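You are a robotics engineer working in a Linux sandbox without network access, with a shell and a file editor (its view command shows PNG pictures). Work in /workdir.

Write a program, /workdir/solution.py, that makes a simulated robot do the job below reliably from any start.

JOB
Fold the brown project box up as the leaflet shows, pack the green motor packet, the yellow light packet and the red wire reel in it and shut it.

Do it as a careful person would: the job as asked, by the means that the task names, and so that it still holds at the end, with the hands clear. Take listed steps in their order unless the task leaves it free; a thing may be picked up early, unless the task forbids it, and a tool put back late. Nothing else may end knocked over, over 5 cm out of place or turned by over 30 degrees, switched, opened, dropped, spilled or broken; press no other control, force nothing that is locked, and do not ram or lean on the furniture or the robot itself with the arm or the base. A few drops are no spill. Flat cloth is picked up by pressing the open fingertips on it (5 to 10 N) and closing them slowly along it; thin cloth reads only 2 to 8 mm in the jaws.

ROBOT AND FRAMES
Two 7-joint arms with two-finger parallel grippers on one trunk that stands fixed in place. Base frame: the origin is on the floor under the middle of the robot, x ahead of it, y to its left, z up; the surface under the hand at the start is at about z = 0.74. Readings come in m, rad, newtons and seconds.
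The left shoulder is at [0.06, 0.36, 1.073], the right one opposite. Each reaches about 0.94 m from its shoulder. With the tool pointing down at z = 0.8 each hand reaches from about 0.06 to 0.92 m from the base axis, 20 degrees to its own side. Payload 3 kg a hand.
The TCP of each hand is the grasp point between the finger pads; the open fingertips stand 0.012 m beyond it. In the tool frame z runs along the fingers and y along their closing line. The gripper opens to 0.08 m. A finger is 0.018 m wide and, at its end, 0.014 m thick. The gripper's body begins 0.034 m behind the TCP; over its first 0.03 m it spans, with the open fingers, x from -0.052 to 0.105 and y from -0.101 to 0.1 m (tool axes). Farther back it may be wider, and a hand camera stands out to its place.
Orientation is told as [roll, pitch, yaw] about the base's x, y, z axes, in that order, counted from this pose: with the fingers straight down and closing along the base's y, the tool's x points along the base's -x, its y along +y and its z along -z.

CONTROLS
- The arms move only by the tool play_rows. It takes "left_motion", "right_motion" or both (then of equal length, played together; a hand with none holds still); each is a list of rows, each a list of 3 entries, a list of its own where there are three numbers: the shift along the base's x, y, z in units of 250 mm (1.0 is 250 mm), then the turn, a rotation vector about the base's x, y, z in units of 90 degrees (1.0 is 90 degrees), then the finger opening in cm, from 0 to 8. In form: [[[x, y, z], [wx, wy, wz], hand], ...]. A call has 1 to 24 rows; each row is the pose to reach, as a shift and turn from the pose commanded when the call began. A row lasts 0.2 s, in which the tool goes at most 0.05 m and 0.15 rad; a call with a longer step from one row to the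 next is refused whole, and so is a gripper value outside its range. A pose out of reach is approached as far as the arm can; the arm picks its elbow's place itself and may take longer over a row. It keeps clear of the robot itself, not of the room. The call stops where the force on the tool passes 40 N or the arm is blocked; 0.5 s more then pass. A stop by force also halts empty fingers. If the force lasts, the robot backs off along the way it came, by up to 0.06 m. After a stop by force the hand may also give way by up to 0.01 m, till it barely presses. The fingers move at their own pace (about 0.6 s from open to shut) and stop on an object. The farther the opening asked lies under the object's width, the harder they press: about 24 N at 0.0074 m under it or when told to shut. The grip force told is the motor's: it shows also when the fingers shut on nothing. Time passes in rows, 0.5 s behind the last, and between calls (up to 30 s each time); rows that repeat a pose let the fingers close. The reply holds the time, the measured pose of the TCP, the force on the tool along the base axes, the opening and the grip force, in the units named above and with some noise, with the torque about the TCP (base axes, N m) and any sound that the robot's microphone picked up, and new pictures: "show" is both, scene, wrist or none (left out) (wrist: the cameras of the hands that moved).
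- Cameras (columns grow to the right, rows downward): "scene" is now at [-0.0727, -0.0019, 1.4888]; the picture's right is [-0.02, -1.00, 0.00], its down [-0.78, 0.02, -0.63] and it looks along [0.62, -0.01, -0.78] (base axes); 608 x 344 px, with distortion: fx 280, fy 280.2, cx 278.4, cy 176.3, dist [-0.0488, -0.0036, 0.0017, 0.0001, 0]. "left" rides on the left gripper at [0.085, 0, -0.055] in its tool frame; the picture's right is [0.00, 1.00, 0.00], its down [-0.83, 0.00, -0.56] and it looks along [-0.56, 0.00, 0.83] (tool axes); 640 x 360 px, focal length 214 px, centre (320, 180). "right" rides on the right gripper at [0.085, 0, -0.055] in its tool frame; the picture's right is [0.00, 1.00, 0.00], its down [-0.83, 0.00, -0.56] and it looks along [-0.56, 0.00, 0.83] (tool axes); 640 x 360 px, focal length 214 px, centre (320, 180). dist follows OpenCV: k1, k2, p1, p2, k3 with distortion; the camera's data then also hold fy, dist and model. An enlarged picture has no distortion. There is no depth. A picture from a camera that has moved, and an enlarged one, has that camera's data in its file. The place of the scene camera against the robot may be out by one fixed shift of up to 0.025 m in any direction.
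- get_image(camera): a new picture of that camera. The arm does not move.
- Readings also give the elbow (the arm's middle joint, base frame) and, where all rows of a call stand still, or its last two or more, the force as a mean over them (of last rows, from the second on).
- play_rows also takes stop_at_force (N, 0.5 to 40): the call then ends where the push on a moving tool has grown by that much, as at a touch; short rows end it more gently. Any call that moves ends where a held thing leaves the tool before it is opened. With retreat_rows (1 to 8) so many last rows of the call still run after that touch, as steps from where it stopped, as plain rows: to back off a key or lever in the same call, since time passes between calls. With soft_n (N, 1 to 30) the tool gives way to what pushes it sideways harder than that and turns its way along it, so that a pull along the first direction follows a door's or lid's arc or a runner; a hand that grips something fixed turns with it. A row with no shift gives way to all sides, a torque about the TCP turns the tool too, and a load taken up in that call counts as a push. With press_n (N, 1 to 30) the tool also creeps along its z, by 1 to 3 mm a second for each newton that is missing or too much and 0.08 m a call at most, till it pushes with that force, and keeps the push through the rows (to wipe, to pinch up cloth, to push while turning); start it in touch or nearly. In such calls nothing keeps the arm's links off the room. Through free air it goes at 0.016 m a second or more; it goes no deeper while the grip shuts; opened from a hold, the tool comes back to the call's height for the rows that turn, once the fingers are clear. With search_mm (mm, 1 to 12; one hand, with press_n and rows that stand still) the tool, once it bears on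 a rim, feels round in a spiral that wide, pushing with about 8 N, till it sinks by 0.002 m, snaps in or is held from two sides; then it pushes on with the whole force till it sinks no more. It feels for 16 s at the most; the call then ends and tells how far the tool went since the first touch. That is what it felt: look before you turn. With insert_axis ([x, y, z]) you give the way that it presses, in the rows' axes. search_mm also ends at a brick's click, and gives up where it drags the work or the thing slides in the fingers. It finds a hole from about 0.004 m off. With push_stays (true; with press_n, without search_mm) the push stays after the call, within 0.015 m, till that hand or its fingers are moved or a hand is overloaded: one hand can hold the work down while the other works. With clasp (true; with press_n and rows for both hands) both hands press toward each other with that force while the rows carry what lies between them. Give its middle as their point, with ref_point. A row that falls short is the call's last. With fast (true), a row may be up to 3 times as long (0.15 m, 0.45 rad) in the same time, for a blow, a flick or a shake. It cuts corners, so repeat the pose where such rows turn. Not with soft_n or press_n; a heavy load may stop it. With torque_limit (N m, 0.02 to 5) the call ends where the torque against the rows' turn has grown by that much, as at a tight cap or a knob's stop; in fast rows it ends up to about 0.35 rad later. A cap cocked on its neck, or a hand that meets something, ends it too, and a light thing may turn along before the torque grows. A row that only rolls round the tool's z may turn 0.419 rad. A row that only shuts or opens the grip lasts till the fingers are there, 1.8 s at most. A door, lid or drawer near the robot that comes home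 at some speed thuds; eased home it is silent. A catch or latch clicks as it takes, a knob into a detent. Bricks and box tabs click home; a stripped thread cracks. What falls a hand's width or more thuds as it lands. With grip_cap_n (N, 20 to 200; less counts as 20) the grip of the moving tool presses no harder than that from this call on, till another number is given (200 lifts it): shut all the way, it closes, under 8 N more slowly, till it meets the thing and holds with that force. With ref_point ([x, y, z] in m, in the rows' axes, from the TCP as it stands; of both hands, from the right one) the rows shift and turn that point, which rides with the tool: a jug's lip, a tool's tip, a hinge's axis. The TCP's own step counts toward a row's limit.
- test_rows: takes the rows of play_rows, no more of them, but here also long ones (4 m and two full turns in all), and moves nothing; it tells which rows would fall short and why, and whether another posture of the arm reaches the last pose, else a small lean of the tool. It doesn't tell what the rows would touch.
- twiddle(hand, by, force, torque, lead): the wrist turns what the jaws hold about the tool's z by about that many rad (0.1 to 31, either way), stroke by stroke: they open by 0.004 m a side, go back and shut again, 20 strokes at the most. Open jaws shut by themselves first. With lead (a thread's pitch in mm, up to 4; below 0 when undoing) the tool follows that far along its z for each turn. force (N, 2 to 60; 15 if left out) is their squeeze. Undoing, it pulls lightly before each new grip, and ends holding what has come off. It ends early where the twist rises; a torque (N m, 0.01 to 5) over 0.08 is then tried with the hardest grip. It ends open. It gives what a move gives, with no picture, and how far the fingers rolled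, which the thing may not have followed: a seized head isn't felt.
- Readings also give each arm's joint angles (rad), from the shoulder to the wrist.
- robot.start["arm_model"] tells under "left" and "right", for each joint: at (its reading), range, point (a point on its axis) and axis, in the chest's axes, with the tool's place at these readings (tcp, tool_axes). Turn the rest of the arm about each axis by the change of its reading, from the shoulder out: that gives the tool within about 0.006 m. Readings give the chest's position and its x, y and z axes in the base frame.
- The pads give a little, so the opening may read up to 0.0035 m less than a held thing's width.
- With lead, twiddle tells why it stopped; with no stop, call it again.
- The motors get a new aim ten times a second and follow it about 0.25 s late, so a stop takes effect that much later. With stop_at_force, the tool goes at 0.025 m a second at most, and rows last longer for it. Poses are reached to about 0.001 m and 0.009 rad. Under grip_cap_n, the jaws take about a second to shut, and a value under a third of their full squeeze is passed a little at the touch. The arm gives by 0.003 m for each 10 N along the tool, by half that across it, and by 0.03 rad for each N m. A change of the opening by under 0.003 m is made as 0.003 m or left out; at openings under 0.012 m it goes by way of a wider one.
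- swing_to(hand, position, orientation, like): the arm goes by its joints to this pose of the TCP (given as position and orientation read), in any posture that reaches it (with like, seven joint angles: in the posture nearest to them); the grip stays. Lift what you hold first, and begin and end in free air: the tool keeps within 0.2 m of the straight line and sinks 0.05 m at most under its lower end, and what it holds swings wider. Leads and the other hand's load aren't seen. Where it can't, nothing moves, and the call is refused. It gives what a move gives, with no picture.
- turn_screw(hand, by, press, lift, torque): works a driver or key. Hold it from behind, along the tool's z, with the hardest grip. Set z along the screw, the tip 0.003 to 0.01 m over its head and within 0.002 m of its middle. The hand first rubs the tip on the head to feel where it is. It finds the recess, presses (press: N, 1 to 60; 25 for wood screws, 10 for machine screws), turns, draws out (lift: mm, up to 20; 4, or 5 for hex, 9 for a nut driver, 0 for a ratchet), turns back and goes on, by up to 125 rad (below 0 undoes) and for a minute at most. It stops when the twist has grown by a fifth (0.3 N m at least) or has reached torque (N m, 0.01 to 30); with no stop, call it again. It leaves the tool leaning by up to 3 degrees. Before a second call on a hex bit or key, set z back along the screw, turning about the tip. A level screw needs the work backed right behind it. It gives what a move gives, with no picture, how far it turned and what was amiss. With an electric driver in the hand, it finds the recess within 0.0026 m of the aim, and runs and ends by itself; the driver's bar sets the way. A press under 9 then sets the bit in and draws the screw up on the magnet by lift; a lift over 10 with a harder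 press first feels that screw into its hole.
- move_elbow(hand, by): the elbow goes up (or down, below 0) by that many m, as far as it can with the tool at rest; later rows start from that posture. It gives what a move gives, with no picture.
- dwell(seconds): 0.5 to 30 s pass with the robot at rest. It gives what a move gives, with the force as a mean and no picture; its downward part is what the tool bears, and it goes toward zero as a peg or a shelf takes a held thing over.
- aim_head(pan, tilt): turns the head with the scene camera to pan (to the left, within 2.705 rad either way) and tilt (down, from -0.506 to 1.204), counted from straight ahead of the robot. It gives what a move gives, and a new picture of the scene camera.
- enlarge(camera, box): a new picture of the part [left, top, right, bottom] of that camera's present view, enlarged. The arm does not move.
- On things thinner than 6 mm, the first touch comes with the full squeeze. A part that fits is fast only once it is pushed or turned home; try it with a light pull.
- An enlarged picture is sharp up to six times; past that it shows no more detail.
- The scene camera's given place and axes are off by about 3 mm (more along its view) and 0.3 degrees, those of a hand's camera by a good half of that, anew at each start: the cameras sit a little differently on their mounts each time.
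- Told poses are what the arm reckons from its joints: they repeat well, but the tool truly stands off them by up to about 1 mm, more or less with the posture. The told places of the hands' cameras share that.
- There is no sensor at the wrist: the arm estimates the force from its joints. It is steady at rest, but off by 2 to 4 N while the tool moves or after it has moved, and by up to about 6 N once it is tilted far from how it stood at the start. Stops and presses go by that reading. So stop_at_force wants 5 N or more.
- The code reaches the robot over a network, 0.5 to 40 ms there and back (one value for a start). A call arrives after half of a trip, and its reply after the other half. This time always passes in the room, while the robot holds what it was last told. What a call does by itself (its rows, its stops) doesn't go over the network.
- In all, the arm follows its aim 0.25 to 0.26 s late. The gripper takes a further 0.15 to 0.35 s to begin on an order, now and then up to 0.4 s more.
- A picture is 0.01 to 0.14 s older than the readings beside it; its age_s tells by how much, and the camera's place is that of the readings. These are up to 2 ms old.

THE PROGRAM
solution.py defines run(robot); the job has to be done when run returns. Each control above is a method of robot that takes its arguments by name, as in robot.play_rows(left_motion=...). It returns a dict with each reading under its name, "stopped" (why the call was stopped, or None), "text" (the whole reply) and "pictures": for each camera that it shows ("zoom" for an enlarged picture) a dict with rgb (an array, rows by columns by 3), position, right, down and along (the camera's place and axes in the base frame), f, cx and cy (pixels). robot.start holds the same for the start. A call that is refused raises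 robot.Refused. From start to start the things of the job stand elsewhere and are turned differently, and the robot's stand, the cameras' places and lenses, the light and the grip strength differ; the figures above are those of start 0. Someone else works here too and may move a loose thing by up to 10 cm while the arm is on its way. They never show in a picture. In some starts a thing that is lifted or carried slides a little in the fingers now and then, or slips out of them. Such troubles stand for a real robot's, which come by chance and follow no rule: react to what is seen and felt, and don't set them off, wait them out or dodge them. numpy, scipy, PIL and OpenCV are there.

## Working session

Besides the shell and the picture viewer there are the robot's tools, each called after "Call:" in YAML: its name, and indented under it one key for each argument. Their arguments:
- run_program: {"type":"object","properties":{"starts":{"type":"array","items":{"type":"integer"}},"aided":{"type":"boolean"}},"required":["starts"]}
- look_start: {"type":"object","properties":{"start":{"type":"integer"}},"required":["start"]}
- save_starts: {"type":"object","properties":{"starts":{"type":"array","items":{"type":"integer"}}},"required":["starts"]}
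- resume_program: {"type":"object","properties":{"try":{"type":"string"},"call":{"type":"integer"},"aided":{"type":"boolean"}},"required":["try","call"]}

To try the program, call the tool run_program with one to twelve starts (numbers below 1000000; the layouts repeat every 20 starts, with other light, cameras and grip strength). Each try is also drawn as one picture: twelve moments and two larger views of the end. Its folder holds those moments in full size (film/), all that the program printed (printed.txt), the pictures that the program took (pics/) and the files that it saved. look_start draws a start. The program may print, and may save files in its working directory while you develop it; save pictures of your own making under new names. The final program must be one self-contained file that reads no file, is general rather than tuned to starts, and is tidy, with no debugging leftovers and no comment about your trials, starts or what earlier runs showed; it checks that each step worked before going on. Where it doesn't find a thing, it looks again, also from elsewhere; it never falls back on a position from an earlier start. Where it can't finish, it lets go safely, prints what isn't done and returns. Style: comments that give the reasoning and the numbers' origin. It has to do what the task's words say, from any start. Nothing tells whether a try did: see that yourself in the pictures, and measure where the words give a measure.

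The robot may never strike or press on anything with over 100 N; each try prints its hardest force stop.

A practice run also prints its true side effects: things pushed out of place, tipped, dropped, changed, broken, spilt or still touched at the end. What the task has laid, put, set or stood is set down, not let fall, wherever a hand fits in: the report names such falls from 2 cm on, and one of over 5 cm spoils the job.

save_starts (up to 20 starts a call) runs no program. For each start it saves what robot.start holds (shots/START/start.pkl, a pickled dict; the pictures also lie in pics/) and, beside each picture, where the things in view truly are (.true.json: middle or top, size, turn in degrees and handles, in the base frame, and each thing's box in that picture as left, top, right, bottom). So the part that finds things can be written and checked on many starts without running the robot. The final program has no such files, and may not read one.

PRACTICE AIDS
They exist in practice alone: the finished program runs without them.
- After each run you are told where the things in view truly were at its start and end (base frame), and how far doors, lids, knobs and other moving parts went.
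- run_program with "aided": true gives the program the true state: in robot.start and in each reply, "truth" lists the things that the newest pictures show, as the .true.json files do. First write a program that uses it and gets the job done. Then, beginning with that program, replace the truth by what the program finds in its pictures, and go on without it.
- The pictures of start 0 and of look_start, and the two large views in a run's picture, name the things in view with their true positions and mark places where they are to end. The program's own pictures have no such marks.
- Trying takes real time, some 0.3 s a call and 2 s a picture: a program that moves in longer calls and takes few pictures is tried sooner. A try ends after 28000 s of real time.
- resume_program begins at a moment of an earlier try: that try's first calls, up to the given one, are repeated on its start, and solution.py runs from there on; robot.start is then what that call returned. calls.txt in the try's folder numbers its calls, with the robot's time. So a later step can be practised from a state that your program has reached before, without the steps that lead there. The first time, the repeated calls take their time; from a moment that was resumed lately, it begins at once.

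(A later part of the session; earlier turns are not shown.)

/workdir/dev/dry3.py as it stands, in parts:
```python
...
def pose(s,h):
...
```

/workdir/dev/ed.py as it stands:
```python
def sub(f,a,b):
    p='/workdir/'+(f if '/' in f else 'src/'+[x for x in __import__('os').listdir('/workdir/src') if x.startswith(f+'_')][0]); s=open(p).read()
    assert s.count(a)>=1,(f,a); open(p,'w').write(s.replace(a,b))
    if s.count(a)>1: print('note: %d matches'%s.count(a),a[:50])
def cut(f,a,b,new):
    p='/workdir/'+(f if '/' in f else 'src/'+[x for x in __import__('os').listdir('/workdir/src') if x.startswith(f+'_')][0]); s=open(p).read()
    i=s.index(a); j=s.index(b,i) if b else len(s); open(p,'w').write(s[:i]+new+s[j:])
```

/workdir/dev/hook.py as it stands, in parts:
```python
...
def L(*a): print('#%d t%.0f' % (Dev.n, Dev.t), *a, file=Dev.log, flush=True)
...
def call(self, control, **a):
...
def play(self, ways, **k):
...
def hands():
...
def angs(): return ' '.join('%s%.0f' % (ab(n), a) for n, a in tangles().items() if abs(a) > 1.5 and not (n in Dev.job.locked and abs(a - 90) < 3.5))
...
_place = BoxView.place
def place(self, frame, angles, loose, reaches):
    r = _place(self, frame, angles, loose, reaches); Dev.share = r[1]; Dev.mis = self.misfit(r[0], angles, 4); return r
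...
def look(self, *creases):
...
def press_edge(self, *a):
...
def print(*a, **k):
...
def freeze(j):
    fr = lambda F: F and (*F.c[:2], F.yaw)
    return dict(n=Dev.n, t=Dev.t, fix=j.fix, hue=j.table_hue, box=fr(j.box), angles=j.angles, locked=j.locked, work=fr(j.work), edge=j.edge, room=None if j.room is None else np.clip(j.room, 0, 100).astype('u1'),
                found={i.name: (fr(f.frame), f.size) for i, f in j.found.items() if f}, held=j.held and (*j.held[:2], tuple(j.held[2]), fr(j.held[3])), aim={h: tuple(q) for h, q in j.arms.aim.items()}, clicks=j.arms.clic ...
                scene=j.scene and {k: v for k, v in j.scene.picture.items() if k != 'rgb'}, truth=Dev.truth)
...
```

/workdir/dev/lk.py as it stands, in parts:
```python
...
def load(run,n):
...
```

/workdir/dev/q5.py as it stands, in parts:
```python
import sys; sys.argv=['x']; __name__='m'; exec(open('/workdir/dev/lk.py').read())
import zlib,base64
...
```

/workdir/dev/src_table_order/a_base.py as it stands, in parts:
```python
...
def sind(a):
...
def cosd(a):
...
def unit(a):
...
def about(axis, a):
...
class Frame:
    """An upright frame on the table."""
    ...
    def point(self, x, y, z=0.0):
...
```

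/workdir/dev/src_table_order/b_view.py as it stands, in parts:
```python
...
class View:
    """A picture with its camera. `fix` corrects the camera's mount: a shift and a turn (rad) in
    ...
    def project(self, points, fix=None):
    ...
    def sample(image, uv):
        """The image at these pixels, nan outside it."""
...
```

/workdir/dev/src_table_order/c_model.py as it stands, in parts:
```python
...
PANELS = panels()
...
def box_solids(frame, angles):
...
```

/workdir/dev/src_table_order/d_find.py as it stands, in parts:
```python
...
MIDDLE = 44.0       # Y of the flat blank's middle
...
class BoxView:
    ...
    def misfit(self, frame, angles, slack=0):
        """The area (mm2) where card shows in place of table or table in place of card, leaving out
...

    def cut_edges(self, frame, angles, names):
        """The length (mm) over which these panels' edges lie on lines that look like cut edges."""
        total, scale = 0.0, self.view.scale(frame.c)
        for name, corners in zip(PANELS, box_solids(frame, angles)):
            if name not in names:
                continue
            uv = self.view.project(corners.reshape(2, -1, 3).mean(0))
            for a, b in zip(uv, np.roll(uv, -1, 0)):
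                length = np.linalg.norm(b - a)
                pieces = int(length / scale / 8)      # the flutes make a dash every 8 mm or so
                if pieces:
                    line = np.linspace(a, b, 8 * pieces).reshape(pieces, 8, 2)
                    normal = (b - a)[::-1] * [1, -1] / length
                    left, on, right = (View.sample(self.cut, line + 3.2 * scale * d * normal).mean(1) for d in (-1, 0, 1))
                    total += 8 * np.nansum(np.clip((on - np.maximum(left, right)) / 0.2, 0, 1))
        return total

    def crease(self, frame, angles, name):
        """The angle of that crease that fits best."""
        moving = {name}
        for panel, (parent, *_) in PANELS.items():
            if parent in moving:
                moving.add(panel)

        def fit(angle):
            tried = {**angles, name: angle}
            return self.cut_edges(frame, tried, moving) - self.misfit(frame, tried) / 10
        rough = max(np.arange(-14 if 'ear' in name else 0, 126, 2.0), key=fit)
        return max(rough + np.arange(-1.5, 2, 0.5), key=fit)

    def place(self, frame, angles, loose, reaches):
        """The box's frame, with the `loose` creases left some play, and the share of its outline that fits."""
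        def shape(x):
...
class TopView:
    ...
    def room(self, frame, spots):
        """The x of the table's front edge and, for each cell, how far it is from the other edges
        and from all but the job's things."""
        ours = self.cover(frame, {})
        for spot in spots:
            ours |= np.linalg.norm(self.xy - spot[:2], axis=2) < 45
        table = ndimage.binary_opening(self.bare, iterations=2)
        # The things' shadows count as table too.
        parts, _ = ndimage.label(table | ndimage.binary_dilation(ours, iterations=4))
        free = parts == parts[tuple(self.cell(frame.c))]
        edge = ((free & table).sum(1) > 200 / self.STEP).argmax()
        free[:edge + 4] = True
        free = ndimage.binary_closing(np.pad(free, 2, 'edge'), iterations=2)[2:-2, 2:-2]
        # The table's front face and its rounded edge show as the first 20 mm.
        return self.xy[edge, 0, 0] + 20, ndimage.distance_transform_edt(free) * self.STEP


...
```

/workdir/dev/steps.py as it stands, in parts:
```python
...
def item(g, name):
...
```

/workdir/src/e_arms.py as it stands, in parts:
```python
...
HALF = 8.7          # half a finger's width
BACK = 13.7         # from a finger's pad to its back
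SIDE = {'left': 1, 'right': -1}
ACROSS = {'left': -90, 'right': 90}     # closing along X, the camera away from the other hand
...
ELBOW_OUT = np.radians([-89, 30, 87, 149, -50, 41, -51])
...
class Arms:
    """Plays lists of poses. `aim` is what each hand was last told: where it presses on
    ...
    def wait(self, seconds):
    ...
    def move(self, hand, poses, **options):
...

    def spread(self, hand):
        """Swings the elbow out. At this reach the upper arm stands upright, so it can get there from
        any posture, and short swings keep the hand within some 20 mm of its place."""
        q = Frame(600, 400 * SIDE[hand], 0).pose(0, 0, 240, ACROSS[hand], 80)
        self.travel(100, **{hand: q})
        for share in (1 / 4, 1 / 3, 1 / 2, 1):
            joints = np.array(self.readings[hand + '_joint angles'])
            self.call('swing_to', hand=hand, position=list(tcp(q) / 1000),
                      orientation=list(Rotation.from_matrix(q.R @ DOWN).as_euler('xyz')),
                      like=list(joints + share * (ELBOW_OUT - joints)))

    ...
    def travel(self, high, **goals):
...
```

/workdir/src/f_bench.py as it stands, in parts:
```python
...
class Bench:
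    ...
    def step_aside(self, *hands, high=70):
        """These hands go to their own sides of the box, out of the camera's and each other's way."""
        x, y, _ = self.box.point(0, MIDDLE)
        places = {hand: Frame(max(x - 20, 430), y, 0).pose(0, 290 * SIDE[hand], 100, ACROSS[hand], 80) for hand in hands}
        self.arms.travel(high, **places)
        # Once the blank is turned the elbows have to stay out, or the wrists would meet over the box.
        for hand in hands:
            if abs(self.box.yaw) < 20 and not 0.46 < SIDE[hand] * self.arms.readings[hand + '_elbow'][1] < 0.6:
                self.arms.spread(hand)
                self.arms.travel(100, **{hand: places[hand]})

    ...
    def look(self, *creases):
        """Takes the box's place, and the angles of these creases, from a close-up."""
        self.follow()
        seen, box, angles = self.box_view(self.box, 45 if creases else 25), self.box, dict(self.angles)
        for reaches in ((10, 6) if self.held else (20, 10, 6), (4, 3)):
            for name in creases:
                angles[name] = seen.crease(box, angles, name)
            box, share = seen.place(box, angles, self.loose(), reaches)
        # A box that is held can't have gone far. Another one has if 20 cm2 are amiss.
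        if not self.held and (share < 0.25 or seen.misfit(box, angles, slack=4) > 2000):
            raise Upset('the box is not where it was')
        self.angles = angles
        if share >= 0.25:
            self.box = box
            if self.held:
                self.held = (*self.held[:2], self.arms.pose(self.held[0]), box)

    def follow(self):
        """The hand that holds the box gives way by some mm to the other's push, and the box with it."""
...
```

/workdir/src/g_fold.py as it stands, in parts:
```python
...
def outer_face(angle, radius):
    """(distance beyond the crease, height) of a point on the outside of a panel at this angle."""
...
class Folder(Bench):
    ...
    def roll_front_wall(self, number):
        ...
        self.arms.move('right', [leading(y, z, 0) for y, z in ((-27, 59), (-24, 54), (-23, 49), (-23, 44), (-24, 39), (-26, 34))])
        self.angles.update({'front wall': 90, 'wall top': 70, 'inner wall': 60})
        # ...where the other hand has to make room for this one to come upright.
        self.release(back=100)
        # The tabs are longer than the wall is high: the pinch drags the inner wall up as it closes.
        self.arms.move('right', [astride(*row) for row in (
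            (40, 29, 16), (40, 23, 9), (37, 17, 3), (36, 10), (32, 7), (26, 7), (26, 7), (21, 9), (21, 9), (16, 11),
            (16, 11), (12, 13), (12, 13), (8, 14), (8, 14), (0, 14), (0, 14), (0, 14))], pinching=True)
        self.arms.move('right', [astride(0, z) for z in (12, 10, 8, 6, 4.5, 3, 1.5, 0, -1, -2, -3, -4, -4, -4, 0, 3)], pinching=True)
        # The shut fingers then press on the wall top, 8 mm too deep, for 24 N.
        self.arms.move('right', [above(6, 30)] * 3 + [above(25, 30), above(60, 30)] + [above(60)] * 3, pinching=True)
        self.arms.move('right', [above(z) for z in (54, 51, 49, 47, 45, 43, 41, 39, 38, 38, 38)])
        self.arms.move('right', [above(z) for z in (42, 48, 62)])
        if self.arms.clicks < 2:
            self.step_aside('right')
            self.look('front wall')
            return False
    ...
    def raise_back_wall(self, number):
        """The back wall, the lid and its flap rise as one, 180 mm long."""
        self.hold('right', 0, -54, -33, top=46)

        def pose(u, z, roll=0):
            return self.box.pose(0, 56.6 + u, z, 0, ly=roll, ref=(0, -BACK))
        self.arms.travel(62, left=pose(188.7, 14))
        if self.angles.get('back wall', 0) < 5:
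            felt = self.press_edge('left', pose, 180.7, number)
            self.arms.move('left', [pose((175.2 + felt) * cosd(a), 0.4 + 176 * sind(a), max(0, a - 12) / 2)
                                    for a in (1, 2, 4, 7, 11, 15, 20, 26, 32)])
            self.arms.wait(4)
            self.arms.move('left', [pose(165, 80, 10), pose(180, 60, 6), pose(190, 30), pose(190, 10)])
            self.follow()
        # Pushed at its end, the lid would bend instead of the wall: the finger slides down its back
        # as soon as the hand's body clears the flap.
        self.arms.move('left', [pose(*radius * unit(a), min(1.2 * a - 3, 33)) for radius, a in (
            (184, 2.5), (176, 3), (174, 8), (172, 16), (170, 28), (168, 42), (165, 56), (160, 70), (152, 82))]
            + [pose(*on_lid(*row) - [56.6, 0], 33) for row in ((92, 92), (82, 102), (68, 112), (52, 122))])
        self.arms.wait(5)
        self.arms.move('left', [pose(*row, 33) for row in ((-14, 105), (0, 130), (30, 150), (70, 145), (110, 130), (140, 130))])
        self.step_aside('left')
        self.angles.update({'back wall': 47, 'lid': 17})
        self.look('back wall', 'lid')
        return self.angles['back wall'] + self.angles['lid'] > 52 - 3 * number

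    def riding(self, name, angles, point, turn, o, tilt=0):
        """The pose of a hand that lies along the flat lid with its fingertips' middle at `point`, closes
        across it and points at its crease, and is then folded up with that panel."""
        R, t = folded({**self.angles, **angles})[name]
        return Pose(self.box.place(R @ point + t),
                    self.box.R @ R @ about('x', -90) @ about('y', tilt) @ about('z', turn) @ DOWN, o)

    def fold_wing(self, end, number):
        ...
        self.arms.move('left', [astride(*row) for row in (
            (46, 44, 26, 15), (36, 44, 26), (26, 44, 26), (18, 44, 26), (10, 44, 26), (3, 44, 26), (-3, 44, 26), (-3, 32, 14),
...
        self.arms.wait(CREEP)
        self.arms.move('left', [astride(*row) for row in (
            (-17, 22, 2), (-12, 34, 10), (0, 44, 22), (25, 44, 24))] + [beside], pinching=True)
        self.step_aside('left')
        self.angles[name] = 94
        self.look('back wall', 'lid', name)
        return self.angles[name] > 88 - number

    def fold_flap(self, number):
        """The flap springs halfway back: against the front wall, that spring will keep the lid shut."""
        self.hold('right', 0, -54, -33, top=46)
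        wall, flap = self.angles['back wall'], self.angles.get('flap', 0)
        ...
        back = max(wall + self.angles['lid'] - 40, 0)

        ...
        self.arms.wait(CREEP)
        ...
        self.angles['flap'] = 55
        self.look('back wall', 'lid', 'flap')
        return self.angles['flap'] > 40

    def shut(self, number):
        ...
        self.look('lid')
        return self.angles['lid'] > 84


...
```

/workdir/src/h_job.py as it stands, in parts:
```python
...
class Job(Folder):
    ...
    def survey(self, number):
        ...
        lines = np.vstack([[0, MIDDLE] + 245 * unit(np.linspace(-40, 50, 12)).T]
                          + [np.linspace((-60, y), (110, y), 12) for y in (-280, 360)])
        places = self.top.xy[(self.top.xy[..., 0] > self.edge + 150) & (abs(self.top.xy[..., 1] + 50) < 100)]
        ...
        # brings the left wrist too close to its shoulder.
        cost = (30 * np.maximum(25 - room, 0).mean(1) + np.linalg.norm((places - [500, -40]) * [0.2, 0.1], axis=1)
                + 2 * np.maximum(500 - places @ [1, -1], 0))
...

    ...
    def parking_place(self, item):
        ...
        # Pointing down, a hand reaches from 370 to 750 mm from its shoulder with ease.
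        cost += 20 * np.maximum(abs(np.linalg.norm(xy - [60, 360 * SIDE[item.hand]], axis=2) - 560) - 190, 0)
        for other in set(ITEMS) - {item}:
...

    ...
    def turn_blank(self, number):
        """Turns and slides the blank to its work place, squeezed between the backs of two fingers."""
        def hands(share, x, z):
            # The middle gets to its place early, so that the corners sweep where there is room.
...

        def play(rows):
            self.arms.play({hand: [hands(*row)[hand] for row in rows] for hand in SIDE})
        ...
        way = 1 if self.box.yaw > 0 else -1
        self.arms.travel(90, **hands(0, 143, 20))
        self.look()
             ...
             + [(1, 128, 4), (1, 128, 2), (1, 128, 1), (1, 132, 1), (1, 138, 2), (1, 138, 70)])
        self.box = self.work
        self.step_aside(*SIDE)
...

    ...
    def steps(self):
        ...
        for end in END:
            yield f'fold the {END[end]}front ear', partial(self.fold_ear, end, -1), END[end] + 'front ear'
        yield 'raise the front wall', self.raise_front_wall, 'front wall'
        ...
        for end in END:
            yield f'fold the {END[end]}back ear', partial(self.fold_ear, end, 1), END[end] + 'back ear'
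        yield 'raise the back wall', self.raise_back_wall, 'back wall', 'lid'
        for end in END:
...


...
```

View /workdir/pics/m.png

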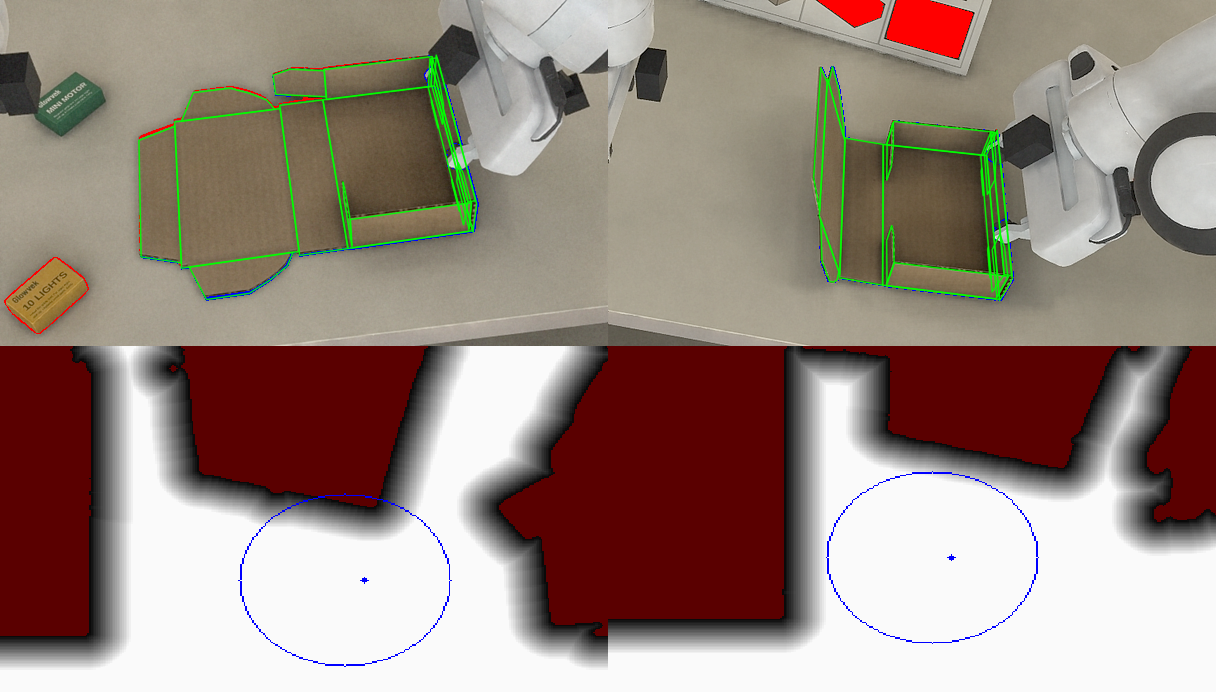

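```bash
cd /workdir && cat > dev/q6.py <<'E'
import sys; A=sys.argv[1:]; sys.argv=['x']; __name__='m'; exec(open('/workdir/dev/lk.py').read())
# ear score curves: best near 90 against best elsewhere
for run in sorted(glob.glob('/workdir/runs/06[25]_*')):
    out=[]
    for f in sorted(glob.glob(run+'/look_*.pkl')):
        n=int(f[-7:-4]); s=pickle.load(open(f,'rb'))
        if len(s['creases'])!=1 or not ('ear' in s['creases'][0] or 'side' in s['creases'][0]) or 'truth' not in s: continue
        try: s,B=load(run,n)
        except Exception as e: continue
        c=s['creases'][0]; ang={**s['angles']}; F=B.place(Frame(*s['box']),ang,s['loose'],(10,6))[0]
        for name in ([c] if 'ear' in c else [c.replace('side','back ear'),c.replace('side','front ear')]):
            aa=np.arange(-26,126,2.); sc=np.array([B.cut_edges(F,{**ang,name:a},{name})-B.misfit(F,{**ang,name:a})/10 for a in aa])
            up=(aa>78)&(aa<104); out.append('%s%s%+.0f'%(''.join(w[0] for w in name.split()),'!' if 'ear' not in c else '',sc[up].max()-sc[aa<60].max()))
    print(run[-11:],' '.join(out),flush=True)
E
python3 dev/q6.py
```

```text
062_start14 fbe!-113 ffe!-158 ns+129 nfe+15 ffe+52 nbe+12 fbe+47 nw+39
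062_start18 fbe!-164 ffe!-159 fbe!-143 ffe!-131 fbe!-152 ffe!-147
062_start19 fbe!-115 ffe!-137 ns+165 nfe+21 ffe+50 nbe+15 fbe+43 nw-263
/062_start5 fbe!-36 ffe!-159 ns+113 nfe+17 ffe+57 nbe+7 fbe+51 nw+70
/062_start7 fbe!-114 ffe!-147 ns-935 ns+121 nfe+24 ffe+61 nbe+1 fbe+53 nw-271 nw+41
/062_start9 fbe!-64 ffe!-194 ns-931 ns+154 nfe+30 ffe+46 nbe+5 fbe+45 nw+51
065_start18 fbe!-128 ffe!-145 ns+88 nfe+13 ffe+63 nbe-3 nbe+4 fbe+52
065_start19 fbe!-116 ffe!-138 ns+136 nfe+18 ffe+41 nbe+10 fbe+39
```

```bash
cd /workdir && sed -i "s/'ear' in s\['creases'\]\[0\] or 'side' in s\['creases'\]\[0\]/'near side' in s['creases'][0] or 'near front ear' in s['creases'][0]/; s/\[c\] if 'ear' in c else \[c.replace('side','back ear'),c.replace('side','front ear')\]/['near back ear'] if ' ear' in c else ['near back ear','near front ear']/; s/'!' if 'ear' not in c else ''/'!%d'%s['truth'].get(name,-99)/" dev/q6.py && python3 dev/q6.py
```

```text
062_start14 nbe!-11+64 nfe!-11+75 nbe!-11-37
062_start18 
062_start19 nbe!-18+65 nfe!-18+65 nbe!-18-59
/062_start5 nbe!-21+51 nfe!-21+59 nbe!-21-57
/062_start7 nbe!0-200 nfe!0-211 nbe!-18+57 nfe!-18+60 nbe!-18-53
/062_start9 nbe!1-209 nfe!0-204 nbe!-11+55 nfe!-11+75 nbe!-11-47
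065_start18 nbe!-16+57 nfe!-16+66 nbe!-16-31
065_start19 nbe!-25+46 nfe!-25+29 nbe!-25-70
```

```bash
cd /workdir && python3 - <<'E'
exec(open('dev/ed.py').read())
cut('d','    def crease(self, frame, angles, name):','    def place(self','''    def crease(self, frame, angles, name):
        """The angles with that crease's fitted anew. The lid's direction shows much better than the
        back wall's, so it is kept while that is tried."""
        def turned(angle):
            lid = angles.get('lid', 0) + (angles.get(name, 0) - angle) * (name == 'back wall')
            return {**angles, 'lid': lid, name: angle}

        def fit(angle):
            # Where a panel shows only by its edge, the angle that was expected wins a near tie.
            return (self.cut_edges(frame, turned(angle), name) - self.misfit(frame, turned(angle)) / 10
                    - 0.15 * abs(angle - angles.get(name, 0)))
        rough = max(np.arange(-14 if name.endswith(' ear') else 0, 126, 2.0), key=fit)
        return turned(max(rough + np.arange(-1.5, 2, 0.5), key=fit))

''')
cut('d','    def cut_edges(self','    def crease(self','''    def cut_edges(self, frame, angles, name):
        """The length (mm) over which that panel's edges lie on lines that look like cut edges."""
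        total, scale = 0.0, self.view.scale(frame.c)
        uv = self.view.project(box_solids(frame, angles)[list(PANELS).index(name)].reshape(2, -1, 3).mean(0))
        for a, b in zip(uv, np.roll(uv, -1, 0)):
            length = np.linalg.norm(b - a)
            pieces = int(length / scale / 8)      # the flutes make a dash every 8 mm or so
            if pieces:
                line = np.linspace(a, b, 8 * pieces).reshape(pieces, 8, 2)
                normal = (b - a)[::-1] * [1, -1] / length
                left, on, right = (View.sample(self.cut, line + 3.2 * scale * d * normal).mean(1) for d in (-1, 0, 1))
                total += 8 * np.nansum(np.clip((on - np.maximum(left, right)) / 0.2, 0, 1))
        return total

''')
sub('f',"angles[name] = seen.crease(box, angles, name)","angles = seen.crease(box, angles, name)")
E
cat > dev/q7.py <<'E'
import sys; A=sys.argv[1:]; sys.argv=['x']; __name__='m'; exec(open('/workdir/dev/lk.py').read())
# replays stored looks with the present code: q7.py RUNGLOB WORD
from multiprocessing import Pool
ab=lambda n:''.join(w[0] for w in n.split())
def one(run):
    out=[]
    for f in sorted(glob.glob(run+'/look_*.pkl')):
        n=int(f[-7:-4]); s=pickle.load(open(f,'rb'))
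        if not any(w in c for c in s['creases'] for w in A[1].split(',')) or 'truth' not in s: continue
        try: s,B=load(run,n)
        except Exception as e: continue
        cs=list(s['creases'])
        if cs[:2]==['back wall','lid']: cs=['lid','back wall']+cs[2:]
        box,angles=Frame(*s['box']),dict(s['angles'])
        for reaches in ((10,6) if s['held'] else (20,10,6),(4,3)):
            for name in cs: angles=B.crease(box,angles,name)
            box,share=B.place(box,angles,s['loose'],reaches)
        out.append('#%d '%n+' '.join('%s%.0f/%.0f'%(ab(c),angles[c],s['truth'].get(c,-99)) for c in cs))
    return run[-11:]+' '+' '.join(out)
with Pool(2) as p:
    for r in p.imap(one,sorted(glob.glob('/workdir/runs/%s*'%A[0]))): print(r,flush=True)
E
time python3 dev/q7.py '06[25]' lid,side,ear,front
```

```text
Traceback (most recent call last):
  File "/workdir/dev/q7.py", line 21, in <module>
    for r in p.imap(one,sorted(glob.glob('/workdir/runs/%s*'%A[0]))): print(r,flush=True)
             ~~~~~~^^^^^^^^^^^^^^^^^^^^^^^^^^^^^^^^^^^^^^^^^^^^^^^^^
_pickle.PicklingError: Can't pickle <function one at 0x7f62afbd3380>: import of module 'm' failed

real	0m0.317s
user	0m0.438s
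sys	0m0.055s
```

```bash
cd /workdir && sed -i "s/^from multiprocessing import Pool/__name__='__main__'; from multiprocessing import Pool/" dev/q7.py && time python3 dev/q7.py '06[25]' lid,side,ear,front
```

```text
062_start14 #84 fs88/88 #94 ns88/88 #101 nfe91/91 #108 ffe101/91 #124 fw44/48 #149 nbe86/91 #156 fbe96/91 #172 nw93/93 #212 l12/14 bw50/47 #284 l96/88 #290 l90/93
062_start18 #88 fs36/31 #103 fs35/33 #118 fs48/35
062_start19 #73 fs90/88 #83 ns90/90 #90 nfe91/91 #97 ffe96/90 #121 fw38/36 #132 fw45/48 #157 nbe90/91 #164 fbe92/91 #172 nw2/0
/062_start5 #72 fs90/88 #82 ns91/91 #89 nfe97/91 #96 ffe100/92 #113 fw46/49 #138 nbe91/90 #145 fbe96/90 #161 nw94/95 #201 l10/3 bw4/-0 #212 l2/2 bw13/14 #223 l2/2 bw14/12
/062_start7 #73 fs89/89 #81 ns1/0 #95 ns90/90 #102 nfe90/91 #109 ffe97/92 #126 fw45/49 #151 nbe91/91 #158 fbe92/91 #171 nw2/0 #186 nw94/95 #226 l12/13 bw48/47 #296 l96/88 #302 l86/93 #320 l86/91 #326 l87/93 #344 l86/91 #350 l88/93 #368 l88/93 #374 l88/93
/062_start9 #96 fs89/88 #109 ns0/-0 #122 ns88/88 #129 nfe95/94 #136 ffe103/91 #152 fw44/48 #177 nbe92/91 #184 fbe93/91 #200 nw92/93 #240 l13/13 bw48/47 #310 l86/87 #316 l90/93
065_start18 #95 fs88/89 #104 ns90/89 #111 nfe92/91 #118 ffe102/91 #134 fw44/49 #151 fw92/90 wt78/78 iw96/101 #181 nbe91/90 #194 nbe84/90 #207 fbe94/90 #217 l60/66 bw13/7 #229 l60/67 bw14/8 nw54/57 #241 l39/67 bw32/7 nw19/55 #259 l38/66 bw37/7 nw40/53 #277 l42/61 bw26/4 nw46/54
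065_start19 #94 fs88/88 #109 ns92/92 #122 nfe96/90 #135 ffe94/91 #151 fw46/49 #182 nbe90/90 #195 fbe94/90 #205 l50/67 bw17/5 #217 l62/67 bw10/5 nw55/57 #229 l63/67 bw9/5 nw48/49 #247 l40/67 bw28/5 nw18/55 #265 l28/67 bw40/5 nw16/56
real	0m23.522s
user	0m44.831s
sys	0m0.212s
```

```bash
cd /workdir && python3 - <<'E'
exec(open('dev/ed.py').read())
cut('g',"        self.arms.travel(62, left=pose(188.7, 14))","    def riding(",'''
        def under(wall, lid, press=0):
            """The flap's edge lies 12 mm up the finger's back, which is pressed into it by `press`."""
            slope = wall + lid
            roll = np.clip(0.6 * (slope - 6), 0, 33)
            return pose(*43 * unit(wall) + outer_face(slope, 137.7 + felt - press) - 12 * unit(max(slope, 90 - roll)), roll)
        wall, lid, felt = self.angles.get('back wall', 0), self.angles.get('lid', 0), 0
        if wall + lid < 6:
            self.arms.travel(62, left=pose(188.7, 14))
            felt = self.press_edge('left', pose, 180.7, number)
            self.arms.move('left', [pose((175.2 + felt) * cosd(a), 0.4 + 176 * sind(a), max(0, a - 12) / 2)
                                    for a in (1, 2, 4, 7, 11, 15, 20, 26, 32)])
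            self.arms.wait(4)
            self.arms.move('left', [pose(165, 80, 10), pose(182, 60, 6), pose(192, 30), pose(192, 10)])
            self.follow()
            wall, lid = 0, 6
        else:
            self.arms.travel(190, left=under(wall, lid, -25))
        # The card doesn't slide on the finger, so the finger's path decides which crease bends. Left
        # to itself, the lid's crease would take half as much as the wall's.
        self.arms.move('left', [under(wall, lid, press) for press in (-8, -2, 1, 3)]
                       + [under(wall + t * (85 - wall), lid + 6 + 30 * t, 3 - 3 * t) for t in np.linspace(0, 1, 14)])
        self.arms.wait(6)
        self.arms.move('left', [under(85 - 45 * t, lid + 36 - 30 * t) for t in (0.25, 0.5, 0.75, 1, 1.2)])
        self.step_aside('left')
        self.angles.update({'back wall': 47, 'lid': 20})
        self.look('lid', 'back wall')
        return self.angles['back wall'] > 36 - 2 * number

''')
sub('g',"self.look('back wall', 'lid', name)","self.look('lid', 'back wall', name)")
sub('g',"self.look('back wall', 'lid', 'flap')","self.look('lid', 'back wall', 'flap')")
sub('h',"'back wall', 'lid'","'lid', 'back wall'")
sub('g',"(12, 10, 8, 6, 4.5, 3, 1.5, 0, -1, -2, -3, -4, -4, -4, 0, 3)","(12, 10, 8, 6, 4.5, 3, 2, 1, 0, 0, 0, 3, 5)")
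sub('g',"return self.angles['lid'] > 84","return self.angles['lid'] > 83 - number")
sub('f',"""            if abs(self.box.yaw) < 20 and not 0.46 < SIDE[hand] * self.arms.readings[hand + '_elbow'][1] < 0.6:""",
"""            if abs(self.box.yaw) < 20 and not 90 < self.arms.elbow_out(hand) < 260:""")
sub('e',"    def spread(self, hand):",'''    def elbow_out(self, hand):
        """How far the elbow stands out to its own side of the line from the shoulder to the hand."""
        shoulder = SHOULDER * [1, SIDE[hand]]
        (x, y), (u, v) = self.pose(hand).p[:2] - shoulder, 1000 * np.array(self.readings[hand + '_elbow'][:2]) - shoulder
        return SIDE[hand] * (x * v - y * u) / np.hypot(x, y)

    def spread(self, hand):''')
sub('e',"# From the arm model: a hand's joints at its own side of the table, with the elbow swung out to y = 0.52 m.","SHOULDER = np.array([60, 360])          # the left one's x and y\n# From the arm model: a hand's joints at its own side of the table, with the elbow 160 mm out.")
sub('h',"[60, 360 * SIDE[item.hand]]","SHOULDER * [1, SIDE[item.hand]]")
sub('h',"for y in (-280, 360)])","for y in (-270, 330)])")
sub('h',"cost = (30 * np.maximum(25 - room, 0).mean(1) +","cost = (4 * np.maximum(25 - room.min(1), 0) +")
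sub('d',"return self.xy[edge, 0, 0] + 20, ndimage.distance_transform_edt(free) * self.STEP",
        "return self.xy[edge, 0, 0] + 20, self.STEP * (ndimage.distance_transform_edt(free) - ndimage.distance_transform_edt(~free))")
sub('d',"and from all but the job's things.","and from all but the job's things (below zero: how far within them).")
cut('h',"        def hands(share, x, z):","        def play(rows):",'''        def hands(slid, turned, x, z):
            yaw = (1 - turned) * self.box.yaw
            middle = slid * self.work.point(0, MIDDLE) + (1 - slid) * self.box.point(0, MIDDLE)
            frame = Frame(*(middle - MIDDLE * about('z', yaw)[:, 1])[:2], yaw)
            return {hand: frame.pose(side * way * (x + BACK), 25 + 10 * side, z, ACROSS[hand], ly=12 * side, ref=(0, HALF * side))
                    for hand, side in SIDE.items()}

        def eased(steps):
            """Shares from 0 to 1 that set off and end gently, so that the arms keep in step."""
            return (1 - cosd(np.linspace(0, 180, 3 + int(steps))[1:])) / 2

''')
cut('h',"        self.arms.travel(90, **hands(0, 143, 20))","        self.box = self.work",'''        self.arms.travel(90, **hands(0, 0, 143, 20))
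        self.look()
        # The sides' edges lie at 131.5. Pressed in by 3.5 mm each and raised a little, they don't slip.
        play([(0, 0, 143, 8), (0, 0, 143, 3), (0, 0, 139, 1)] + [(0, 0, x, 0.3) for x in (135, 132, 130, 128)])
        # It slides first, so that the corners sweep where there is room.
        distance = np.linalg.norm(self.box.point(0, MIDDLE) - self.work.point(0, MIDDLE))
        play([(0, 0, 128, 2), (0, 0, 128, 4)] + [(share, 0, 128, 4) for share in eased(distance / 10)])
        play([(1, share, 128, 4) for share in eased(abs(self.box.yaw) / 5)])
        play([(1, 1, x, z) for x, z in ((128, 2), (128, 1), (132, 1), (138, 2), (138, 70))])
''')
sub('dev/hook.py',"np.clip(j.room, 0, 100).astype('u1')","np.clip(j.room, -100, 100).astype('i1')")
E
python3 dev/dry3.py "500,-40;436,-64" "back wall,wing,flap"; dev/build until=pack v=1 "from=065_start19:raise the back wall"
```

```text
note: 4 matches 'back wall', 'lid'
500,-40  | rbw g32@6 | fnw L12l4@6.4 | ffw | ff*l1*l2*l10*l4
436,-64  | rbw g32@6 | fnw L7l4@1.1 | ffw | ff*l1*l2*l11*l5 L14l4@5.18
/workdir/runs/065_start19/state_195_raise_the_back_wall.b64
1429 lines
```

Call:
resume_program:
  try: "065_start19"
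  call: 195
  aided: true

```text
start 19: the program ran to its end; ended at 671 s after 96 calls; force stops 1, the hardest at 40 N; side effects: hk box roll is still touched; picture: runs/066_start19/film.png
truly, at the start (base frame, m): brown project box middle [0.478, 0.084, 0.741], turned 110.0 degrees; green motor packet middle [0.38, 0.276, 0.75], turned 41.0 degrees; brown project box inside top [0.476, 0.083, 0.743], turned 110.0 degrees; yellow light packet middle [0.567, 0.345, 0.749], turned -97.0 degrees; red wire reel middle [0.452, -0.148, 0.75], turned 160.0 degrees; brown project box left side middle [0.515, -0.02, 0.741], turned to 0.0 degrees (shut 90.0, open 0.0); brown project box left back ear middle [0.442, -0.046, 0.741], turned to 0.0 degrees (shut 90.0, open 0.0); brown project box left front ear middle [0.59, 0.007, 0.741], turned to -0.0 degrees (shut 90.0, open 0.0); brown project box left lid wing middle [0.366, -0.062, 0.741], turned to 0.0 degrees (shut 90.0, open 0.0); brown project box back wall middle [0.404, 0.058, 0.741], turned to -0.0 degrees (shut 90.0, open 0.0); brown project box front wall middle [0.551, 0.11, 0.741], turned to -0.0 degrees (shut 90.0, open 0.0); brown project box lid middle [0.335, 0.033, 0.741], turned to -0.0 degrees (shut 90.0, open 0.0); brown project box wall top middle [0.575, 0.119, 0.741], turned to -0.0 degrees (shut 90.0, open 0.0); brown project box inner wall middle [0.598, 0.127, 0.741], turned to -0.0 degrees (shut 90.0, open 0.0); brown project box lid flap middle [0.27, 0.01, 0.741], turned to 0.0 degrees (shut 90.0, open 0.0); box leaflet middle [0.781, 0.015, 0.873], turned -104.0 degrees
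truly, at the end (base frame, m): brown project box middle [0.444, -0.141, 0.742], turned 5.0 degrees; green motor packet middle [0.431, 0.346, 0.75], turned -45.0 degrees; brown project box inside top [0.444, -0.14, 0.743], turned 5.0 degrees; yellow light packet middle [0.567, 0.345, 0.749], turned -97.0 degrees; brown project box wall top middle [0.449, -0.195, 0.784], turned to 95.0 degrees (shut 90.0, open 0.0); brown project box front wall middle [0.449, -0.198, 0.763], turned to 89.4 degrees (shut 90.0, open 0.0); brown project box inner wall middle [0.448, -0.191, 0.763], turned to 84.0 degrees (shut 90.0, open 0.0); brown project box right front ear middle [0.51, -0.189, 0.762], turned to 89.6 degrees (shut 90.0, open 0.0); brown project box left front ear middle [0.388, -0.2, 0.762], turned to 89.6 degrees (shut 90.0, open 0.0); brown project box right side middle [0.532, -0.134, 0.763], turned to 91.4 degrees (shut 90.0, open 0.0); brown project box left side middle [0.356, -0.149, 0.763], turned to 91.5 degrees (shut 90.0, open 0.0); brown project box right back ear middle [0.503, -0.083, 0.763], turned to 89.7 degrees (shut 90.0, open 0.0); brown project box left back ear middle [0.376, -0.094, 0.763], turned to 89.7 degrees (shut 90.0, open 0.0); brown project box back wall middle [0.438, -0.068, 0.755], turned to 36.2 degrees (shut 90.0, open 0.0); brown project box lid middle [0.433, -0.018, 0.808], turned to 14.8 degrees (shut 90.0, open 0.0); brown project box lid flap middle [0.431, 0.009, 0.865], turned to 54.9 degrees (shut 90.0, open 0.0)
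truly, parts that move: brown project box left side turns from 90 (shut) to 0 (open) degrees: 0 at the start, 0 to 155.8 on the way, 91.5 at the end; brown project box left back ear turns from 90 (shut) to 0 (open) degrees: 0 at the start, -55.9 to 155.4 on the way, 89.7 at the end; brown project box left front ear turns from 90 (shut) to 0 (open) degrees: -0 at the start, -55.5 to 154.1 on the way, 89.6 at the end; brown project box left lid wing turns from 90 (shut) to 0 (open) degrees: 0 at the start, -0.2 to 150.1 on the way, 89.4 at the end; brown project box back wall turns from 90 (shut) to 0 (open) degrees: -0 at the start, -0.5 to 90.6 on the way, 36.2 at the end; brown project box front wall turns from 90 (shut) to 0 (open) degrees: -0 at the start, -0 to 90.9 on the way, 89.4 at the end; brown project box lid turns from 90 (shut) to 0 (open) degrees: -0 at the start, -0.2 to 33.2 on the way, 14.8 at the end; brown project box wall top turns from 90 (shut) to 0 (open) degrees: -0 at the start, -0.5 to 98.6 on the way, 95 at the end
Not yet able to fold the near wing.
Not yet able to fold the near wing.
Not yet able to fold the far wing.
Not yet able to fold the far wing.
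```

```bash
cd /workdir; W=170 dev/lg 066 19 "== raise the back wall" | sed 's/nBE9. //; s/fBE9. //; s/IW8. //; s/WT9. //; s/ r [-0-9]*,-4[0-9],5[0-9] o80//' | awk '/== fold the far wing/{f=1} /== fold the flap/{f=0} !f || /look/'
```

```text
#195 t368 == raise the back wall l[-53,12,72,154,-27,24,-46] e176,384,1377 r[-63,49,58,151,-45,12,-61] e245,-565,1247
#196 t373     l 0,259,14 o0 F1,-1,0 F0,4,31 
#197 t375     l 0,250,1 o0 F1,12,2 F0,4,30 
#197 t375 edge felt 0.0 l 0,250,1 o0 F1,12,2 F0,4,30
#198 t377     l 0,221,91 o0 F1,3,0 F0,3,30 Li23 Fp4 
#199 t382     l 0,221,91 o0 F1,3,0 F0,3,30 Li24 Fp4 
#200 t383     l 0,264,10 o0 F-1,-1,0 F0,4,29 Li6 
#201 t387     l 0,-1,138 o0 F0,1,2 F0,3,30 BW91 Li33 Fp3 
#202 t394     l 0,-1,138 o0 F0,1,2 F0,3,29 BW91 Li33 Fp3 
#203 t396     l -1,215,90 o0 F0,-1,0 F0,2,29 BW91 Li16 
#204 t400     l 0,335,100 o80 F0,-2,1 F2,3,30 BW47 Li16 
#205 t400 look box 446,-140 y3.1 e[-0.5  0.9] 0.1 sh0.81 mis73 Li=16/16 BW=48/47 | BW47 Li16 fBE90
#205 t400 == fold the near wing l[-63,25,78,152,-50,33,-30] e201,457,1351 r[-63,49,58,151,-45,12,-61] e245,-565,1247
#206 t404     l -141,210,130 o50 F1,1,0 F2,3,30 BW47 Li16 
#207 t408     l -107,113,90 o3 F0,-2,0 F3,2,31 BW47 Li16 
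#208 t411     l -81,95,99 o3 F-2,-3,-2 F2,1,31 BW47 Li19 nW102 
#209 t416     l -80,95,99 o3 F-2,-3,-2 F2,1,31 BW47 Li19 nW102 
#210 t417     l -96,97,97 o3 F1,-2,0 F3,1,32 BW47 Li18 nW60 
#211 t419     l -105,102,141 o26 F0,0,-1 F3,2,31 BW47 Li18 nW57 
#212 t421     l -119,115,135 o44 F1,-2,0 F3,2,31 BW47 Li18 nW57 
#213 t425     l -76,114,102 o13 F-2,-2,1 F2,2,31 BW47 Li16 nW45 
#214 t437     l -76,114,102 o13 F-2,-2,1 F2,2,32 BW47 Li16 nW45 
#215 t439     l -141,210,130 o50 F0,-1,-2 F1,3,31 BW45 Li16 nW45 
#216 t442     l 1,335,100 o80 F0,-1,0 F1,3,31 BW45 Li15 nW45 
#217 t442 look box 447,-140 y3.0 e[-0.2  1. ] 0.0 sh0.82 mis71 Li=14/15 BW=47/45 nW=42/45 | BW45 Li15 nW45 fBE90
#217 t442 PRINT Not yet able to fold the near wing.
#218 t447     l -140,211,130 o50 F0,0,0 F0,3,31 BW45 Li15 nW45 
#219 t451     l -74,119,99 o13 F-2,-3,1 F2,2,30 BW45 Li15 nW45 
#220 t463     l -74,119,99 o13 F-2,-3,1 F2,2,30 BW45 Li15 nW45 
#221 t466     l -140,211,130 o50 F-1,-2,-2 F2,1,31 BW43 Li15 nW45 
#222 t469     l 0,335,100 o80 F0,-2,-1 F1,2,32 BW43 Li15 nW45 
#223 t469 look box 447,-140 y3.0 e[-0.2  1. ] -0.0 sh0.83 mis81 Li=12/15 BW=46/43 nW=42/45 | BW43 Li15 nW45 fBE90
#223 t469 PRINT Not yet able to fold the near wing.
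#224 t473     l -140,211,130 o50 F-1,0,0 F1,2,31 BW43 Li15 nW45 
#225 t478     l -77,122,97 o13 F-4,-2,1 F1,3,31 BW43 Li14 nW150 
#226 t489     l -76,122,97 o13 F-2,-1,1 F1,3,30 BW43 Li14 nW150 
#227 t492     l -145,209,130 o50 F2,-1,-2 F0,3,31 BW43 Li14 nW90 
#228 t495     l -1,336,101 o80 F0,-2,-1 F2,2,31 BW43 Li14 nW90 
#229 t498     l 180,533,240 o80 F-1,-1,-2 F2,2,31 BW43 Li14 nW90 
#234 t504     l 0,335,100 o80 F1,-1,1 F2,3,31 BW43 Li14 nW90 
#235 t504 look box 447,-140 y2.6 e[0.5 0.9] -0.4 sh0.83 mis62 Li=12/14 BW=45/43 nW=88/90 | BW43 Li14 nW90 fBE90
#253 t556 look box 447,-140 y2.7 e[0.  0.7] -0.3 sh0.84 mis55 Li=12/14 BW=42/40 fW=46/45 | BW40 Li14 nW90 fW45
#265 t592 look box 444,-141 y4.8 e[-0.2  1.3] -0.2 sh0.84 mis54 Li=14/15 BW=38/37 fW=60/57 | BW37 Li15 nW90 fW57
#277 t629 look box 444,-141 y4.9 e[0.1 1. ] -0.1 sh0.85 mis69 Li=12/14 BW=38/37 fW=93/90 | BW37 Li14 nW90 fW90
#277 t629 == fold the flap l[-54,13,73,154,-30,25,-45] e179,391,1375 r[-63,49,58,151,-45,12,-61] e245,-565,1246
#278 t634     l 0,191,151 o50 F-1,-1,1 F-4,3,32 BW37 Li14 nW90 fW90 
#279 t636     l 1,163,117 o3 F-1,-1,1 F-3,3,32 BW37 Li14 nW89 fW90 
#280 t640     l 1,167,95 o3 F2,-3,-1 F-3,4,31 BW37 Li12 Fp94 nW89 fW90 
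#281 t652     l 0,166,95 o3 F1,-2,0 F-3,4,31 BW37 Li12 Fp94 nW89 fW90 
#282 t654     l 1,152,119 o3 F0,1,-2 F-3,4,31 BW37 Li15 Fp55 nW89 fW90 
#283 t655     l 0,140,162 o30 F-1,0,-2 F-2,4,31 BW37 Li15 Fp55 nW89 fW90 
#284 t660     l 15,334,100 o80 F1,-1,1 F-2,3,31 BW36 Li15 Fp55 nW89 fW90 
#285 t662     l 202,526,240 o80 F-1,0,-1 F-2,3,31 BW36 Li15 Fp55 nW89 fW90 
#290 t671     l 15,334,100 o80 F1,0,-1 F-1,3,31 BW36 Li15 Fp55 nW89 fW90 
#291 t671 look box 444,-141 y4.8 e[0.1 0.2] -0.2 sh0.84 mis59 Li=12/15 BW=38/36 Fp=58/55 | BW36 Li15 Fp55 nW89 fW90
#291 t671 END box 444,-141 y4.8 e[0.1 0.2] -0.2 BW36 Li15 Fp55 nW89 fW90
```

```bash
cd /workdir && cat > dev/x2.py <<'E'

_mv = Arms.move
def mv(self, hand, poses, **k):
    if len(poses) == 15 and k.get('pinching') and poses[0].o == 44:
        for i, q in enumerate(poses):
            _mv(self, hand, [q], **k)
            if i in (0, 2, 3, 4, 5, 7, 10): self.call('get_image', camera='left'); L('pic', i, angs())
        raise StopIteration
    return _mv(self, hand, poses, **k)
Arms.move = mv
E
grep -n "46, 44, 26" -A2 src/g_fold.py; dev/build until=pack v=1 "from=066_start19:fold the near wing" extra=x2.py
```

```text
234:            (46, 44, 26, 15), (36, 44, 26), (26, 44, 26), (18, 44, 26), (10, 44, 26), (3, 44, 26), (-3, 44, 26), (-3, 32, 14),
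235-            (-4, 22, 4), (-4, 22, 4), (-9, 22, 2), (-14, 18), (-17, 18), (-17 - 2 * number, 13), (-17 - 2 * number, 13))], pinching=True)
236-        self.arms.wait(CREEP)
/workdir/runs/066_start19/state_205_fold_the_near_wing.b64
1439 lines
```

Call:
resume_program:
  try: "066_start19"
  call: 205
  aided: true

```text
start 19: the program ran to its end; ended at 434 s after 29 calls; force stops 0; side effects: hk box roll is still touched; picture: runs/067_start19/film.png
truly, at the start (base frame, m): brown project box middle [0.478, 0.084, 0.741], turned 110.0 degrees; green motor packet middle [0.38, 0.276, 0.75], turned 41.0 degrees; brown project box inside top [0.476, 0.083, 0.743], turned 110.0 degrees; yellow light packet middle [0.567, 0.345, 0.749], turned -97.0 degrees; red wire reel middle [0.452, -0.148, 0.75], turned 160.0 degrees; brown project box left side middle [0.515, -0.02, 0.741], turned to 0.0 degrees (shut 90.0, open 0.0); brown project box left back ear middle [0.442, -0.046, 0.741], turned to 0.0 degrees (shut 90.0, open 0.0); brown project box left front ear middle [0.59, 0.007, 0.741], turned to -0.0 degrees (shut 90.0, open 0.0); brown project box left lid wing middle [0.366, -0.062, 0.741], turned to 0.0 degrees (shut 90.0, open 0.0); brown project box back wall middle [0.404, 0.058, 0.741], turned to -0.0 degrees (shut 90.0, open 0.0); brown project box front wall middle [0.551, 0.11, 0.741], turned to -0.0 degrees (shut 90.0, open 0.0); brown project box lid middle [0.335, 0.033, 0.741], turned to -0.0 degrees (shut 90.0, open 0.0); brown project box wall top middle [0.575, 0.119, 0.741], turned to -0.0 degrees (shut 90.0, open 0.0); brown project box inner wall middle [0.598, 0.127, 0.741], turned to -0.0 degrees (shut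 90.0, open 0.0); brown project box lid flap middle [0.27, 0.01, 0.741], turned to 0.0 degrees (shut 90.0, open 0.0); box leaflet middle [0.781, 0.015, 0.873], turned -104.0 degrees
truly, at the end (base frame, m): brown project box middle [0.447, -0.141, 0.742], turned 3.0 degrees; green motor packet middle [0.431, 0.346, 0.75], turned -45.0 degrees; brown project box inside top [0.447, -0.14, 0.743], turned 3.0 degrees; red wire reel middle [0.517, -0.356, 0.75], turned 115.0 degrees; brown project box wall top middle [0.45, -0.194, 0.784], turned to 92.9 degrees (shut 90.0, open 0.0); brown project box left lid wing middle [0.346, -0.047, 0.827], turned to 45.3 degrees (shut 90.0, open 0.0); brown project box front wall middle [0.45, -0.198, 0.763], turned to 90.6 degrees (shut 90.0, open 0.0); brown project box inner wall middle [0.449, -0.19, 0.763], turned to 86.2 degrees (shut 90.0, open 0.0); brown project box lid middle [0.441, -0.033, 0.82], turned to 15.1 degrees (shut 90.0, open 0.0); brown project box lid flap middle [0.439, -0.002, 0.881], turned to 1.4 degrees (shut 90.0, open 0.0); brown project box right side middle [0.535, -0.137, 0.763], turned to 91.7 degrees (shut 90.0, open 0.0); brown project box left side middle [0.358, -0.146, 0.763], turned to 91.7 degrees (shut 90.0, open 0.0); brown project box left back ear middle [0.38, -0.092, 0.763], turned to 90.0 degrees (shut 90.0, open 0.0); brown project box right back ear middle [0.508, -0.085, 0.763], turned to 89.9 degrees (shut 90.0, open 0.0); brown project box back wall middle [0.443, -0.07, 0.758], turned to 48.0 degrees (shut 90.0, open 0.0); brown project box right lid wing middle [0.541, -0.026, 0.822], turned to 0.3 degrees (shut 90.0, open 0.0)
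truly, parts that move: brown project box left side turns from 90 (shut) to 0 (open) degrees: 0 at the start, 0 to 91.7 on the way, 91.7 at the end; brown project box left back ear turns from 90 (shut) to 0 (open) degrees: 0 at the start, 0 to 90.1 on the way, 90 at the end; brown project box left front ear turns from 90 (shut) to 0 (open) degrees: -0 at the start, -0 to 90.1 on the way, 90.1 at the end; brown project box left lid wing turns from 90 (shut) to 0 (open) degrees: 0 at the start, -0.2 to 101.6 on the way, 45.3 at the end; brown project box back wall turns from 90 (shut) to 0 (open) degrees: -0 at the start, -0.5 to 90.6 on the way, 48 at the end; brown project box front wall turns from 90 (shut) to 0 (open) degrees: -0 at the start, -0 to 90.6 on the way, 90.6 at the end; brown project box lid turns from 90 (shut) to 0 (open) degrees: -0 at the start, -0.1 to 33.2 on the way, 15.1 at the end; brown project box wall top turns from 90 (shut) to 0 (open) degrees: -0 at the start, -0 to 92.9 on the way, 92.9 at the end
```

```bash
cd /workdir && W=170 dev/lg 067 19 "#212" | sed 's/nBE9. //; s/fBE9. *//; s/IW8. //; s/WT9. //; s/ r [-0-9]*,-4[0-9],5[0-9] o80 F[-0-9,]*//' | grep -v pic; ls runs/067_start19/pics | grep left.png | tail -8; python3 - <<'E'
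import glob,cv2,numpy as np
fs=sorted(glob.glob('/workdir/runs/067_start19/pics/*_left.png'))[-7:]
ims=[cv2.resize(cv2.imread(f)[100:330,170:470],None,fx=1.3,fy=1.3) for f in fs[:6]]
cv2.imwrite('/workdir/pics/m.png',np.vstack([np.hstack(ims[:3]),np.hstack(ims[3:6])]))
E
```

```text
#212 t420     l -119,115,136 o44 F0,-1,1 BW46 Li16 nW57 
#213 t422     l -139,130,111 o44 F0,-2,0 BW46 Li16 nW57 
#215 t422     l -130,123,97 o44 F-1,-1,2 BW46 Li16 nW57 
#216 t423     l -119,123,98 o44 F-1,-2,2 BW46 Li16 nW57 
#218 t424     l -112,124,97 o44 F-1,-1,0 BW46 Li15 nW60 
#220 t424     l -104,123,98 o44 F-2,-1,2 BW46 Li15 nW74 
#222 t425     l -97,124,97 o44 F-2,-1,2 BW46 Li15 nW86 
#224 t426     l -90,123,97 o44 F-1,-2,1 BW46 Li14 nW59 
#225 t427     l -90,118,100 o32 F0,-1,0 BW46 Li14 nW55 
#227 t428     l -89,114,102 o22 F-1,0,1 BW46 Li15 nW43 
#228 t429     l -89,114,102 o22 F-1,0,1 BW46 Li15 nW43 
#229 t430     l -84,112,103 o22 F0,-1,1 BW46 Li15 nW45 
#231 t431     l -79,112,102 o18 F-1,-1,1 BW48 Li15 nW45 
#232 t432     l -77,112,103 o18 F-1,-2,1 BW48 Li15 nW45 
#233 t433     l -76,114,102 o13 F-2,-3,0 BW48 Li15 nW45 
#234 t434     l -76,114,102 o13 F-2,-3,0 BW48 Li15 nW45 
256_left.png
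259_left.png
261_left.png
263_left.png
265_left.png
268_left.png
272_left.png
```

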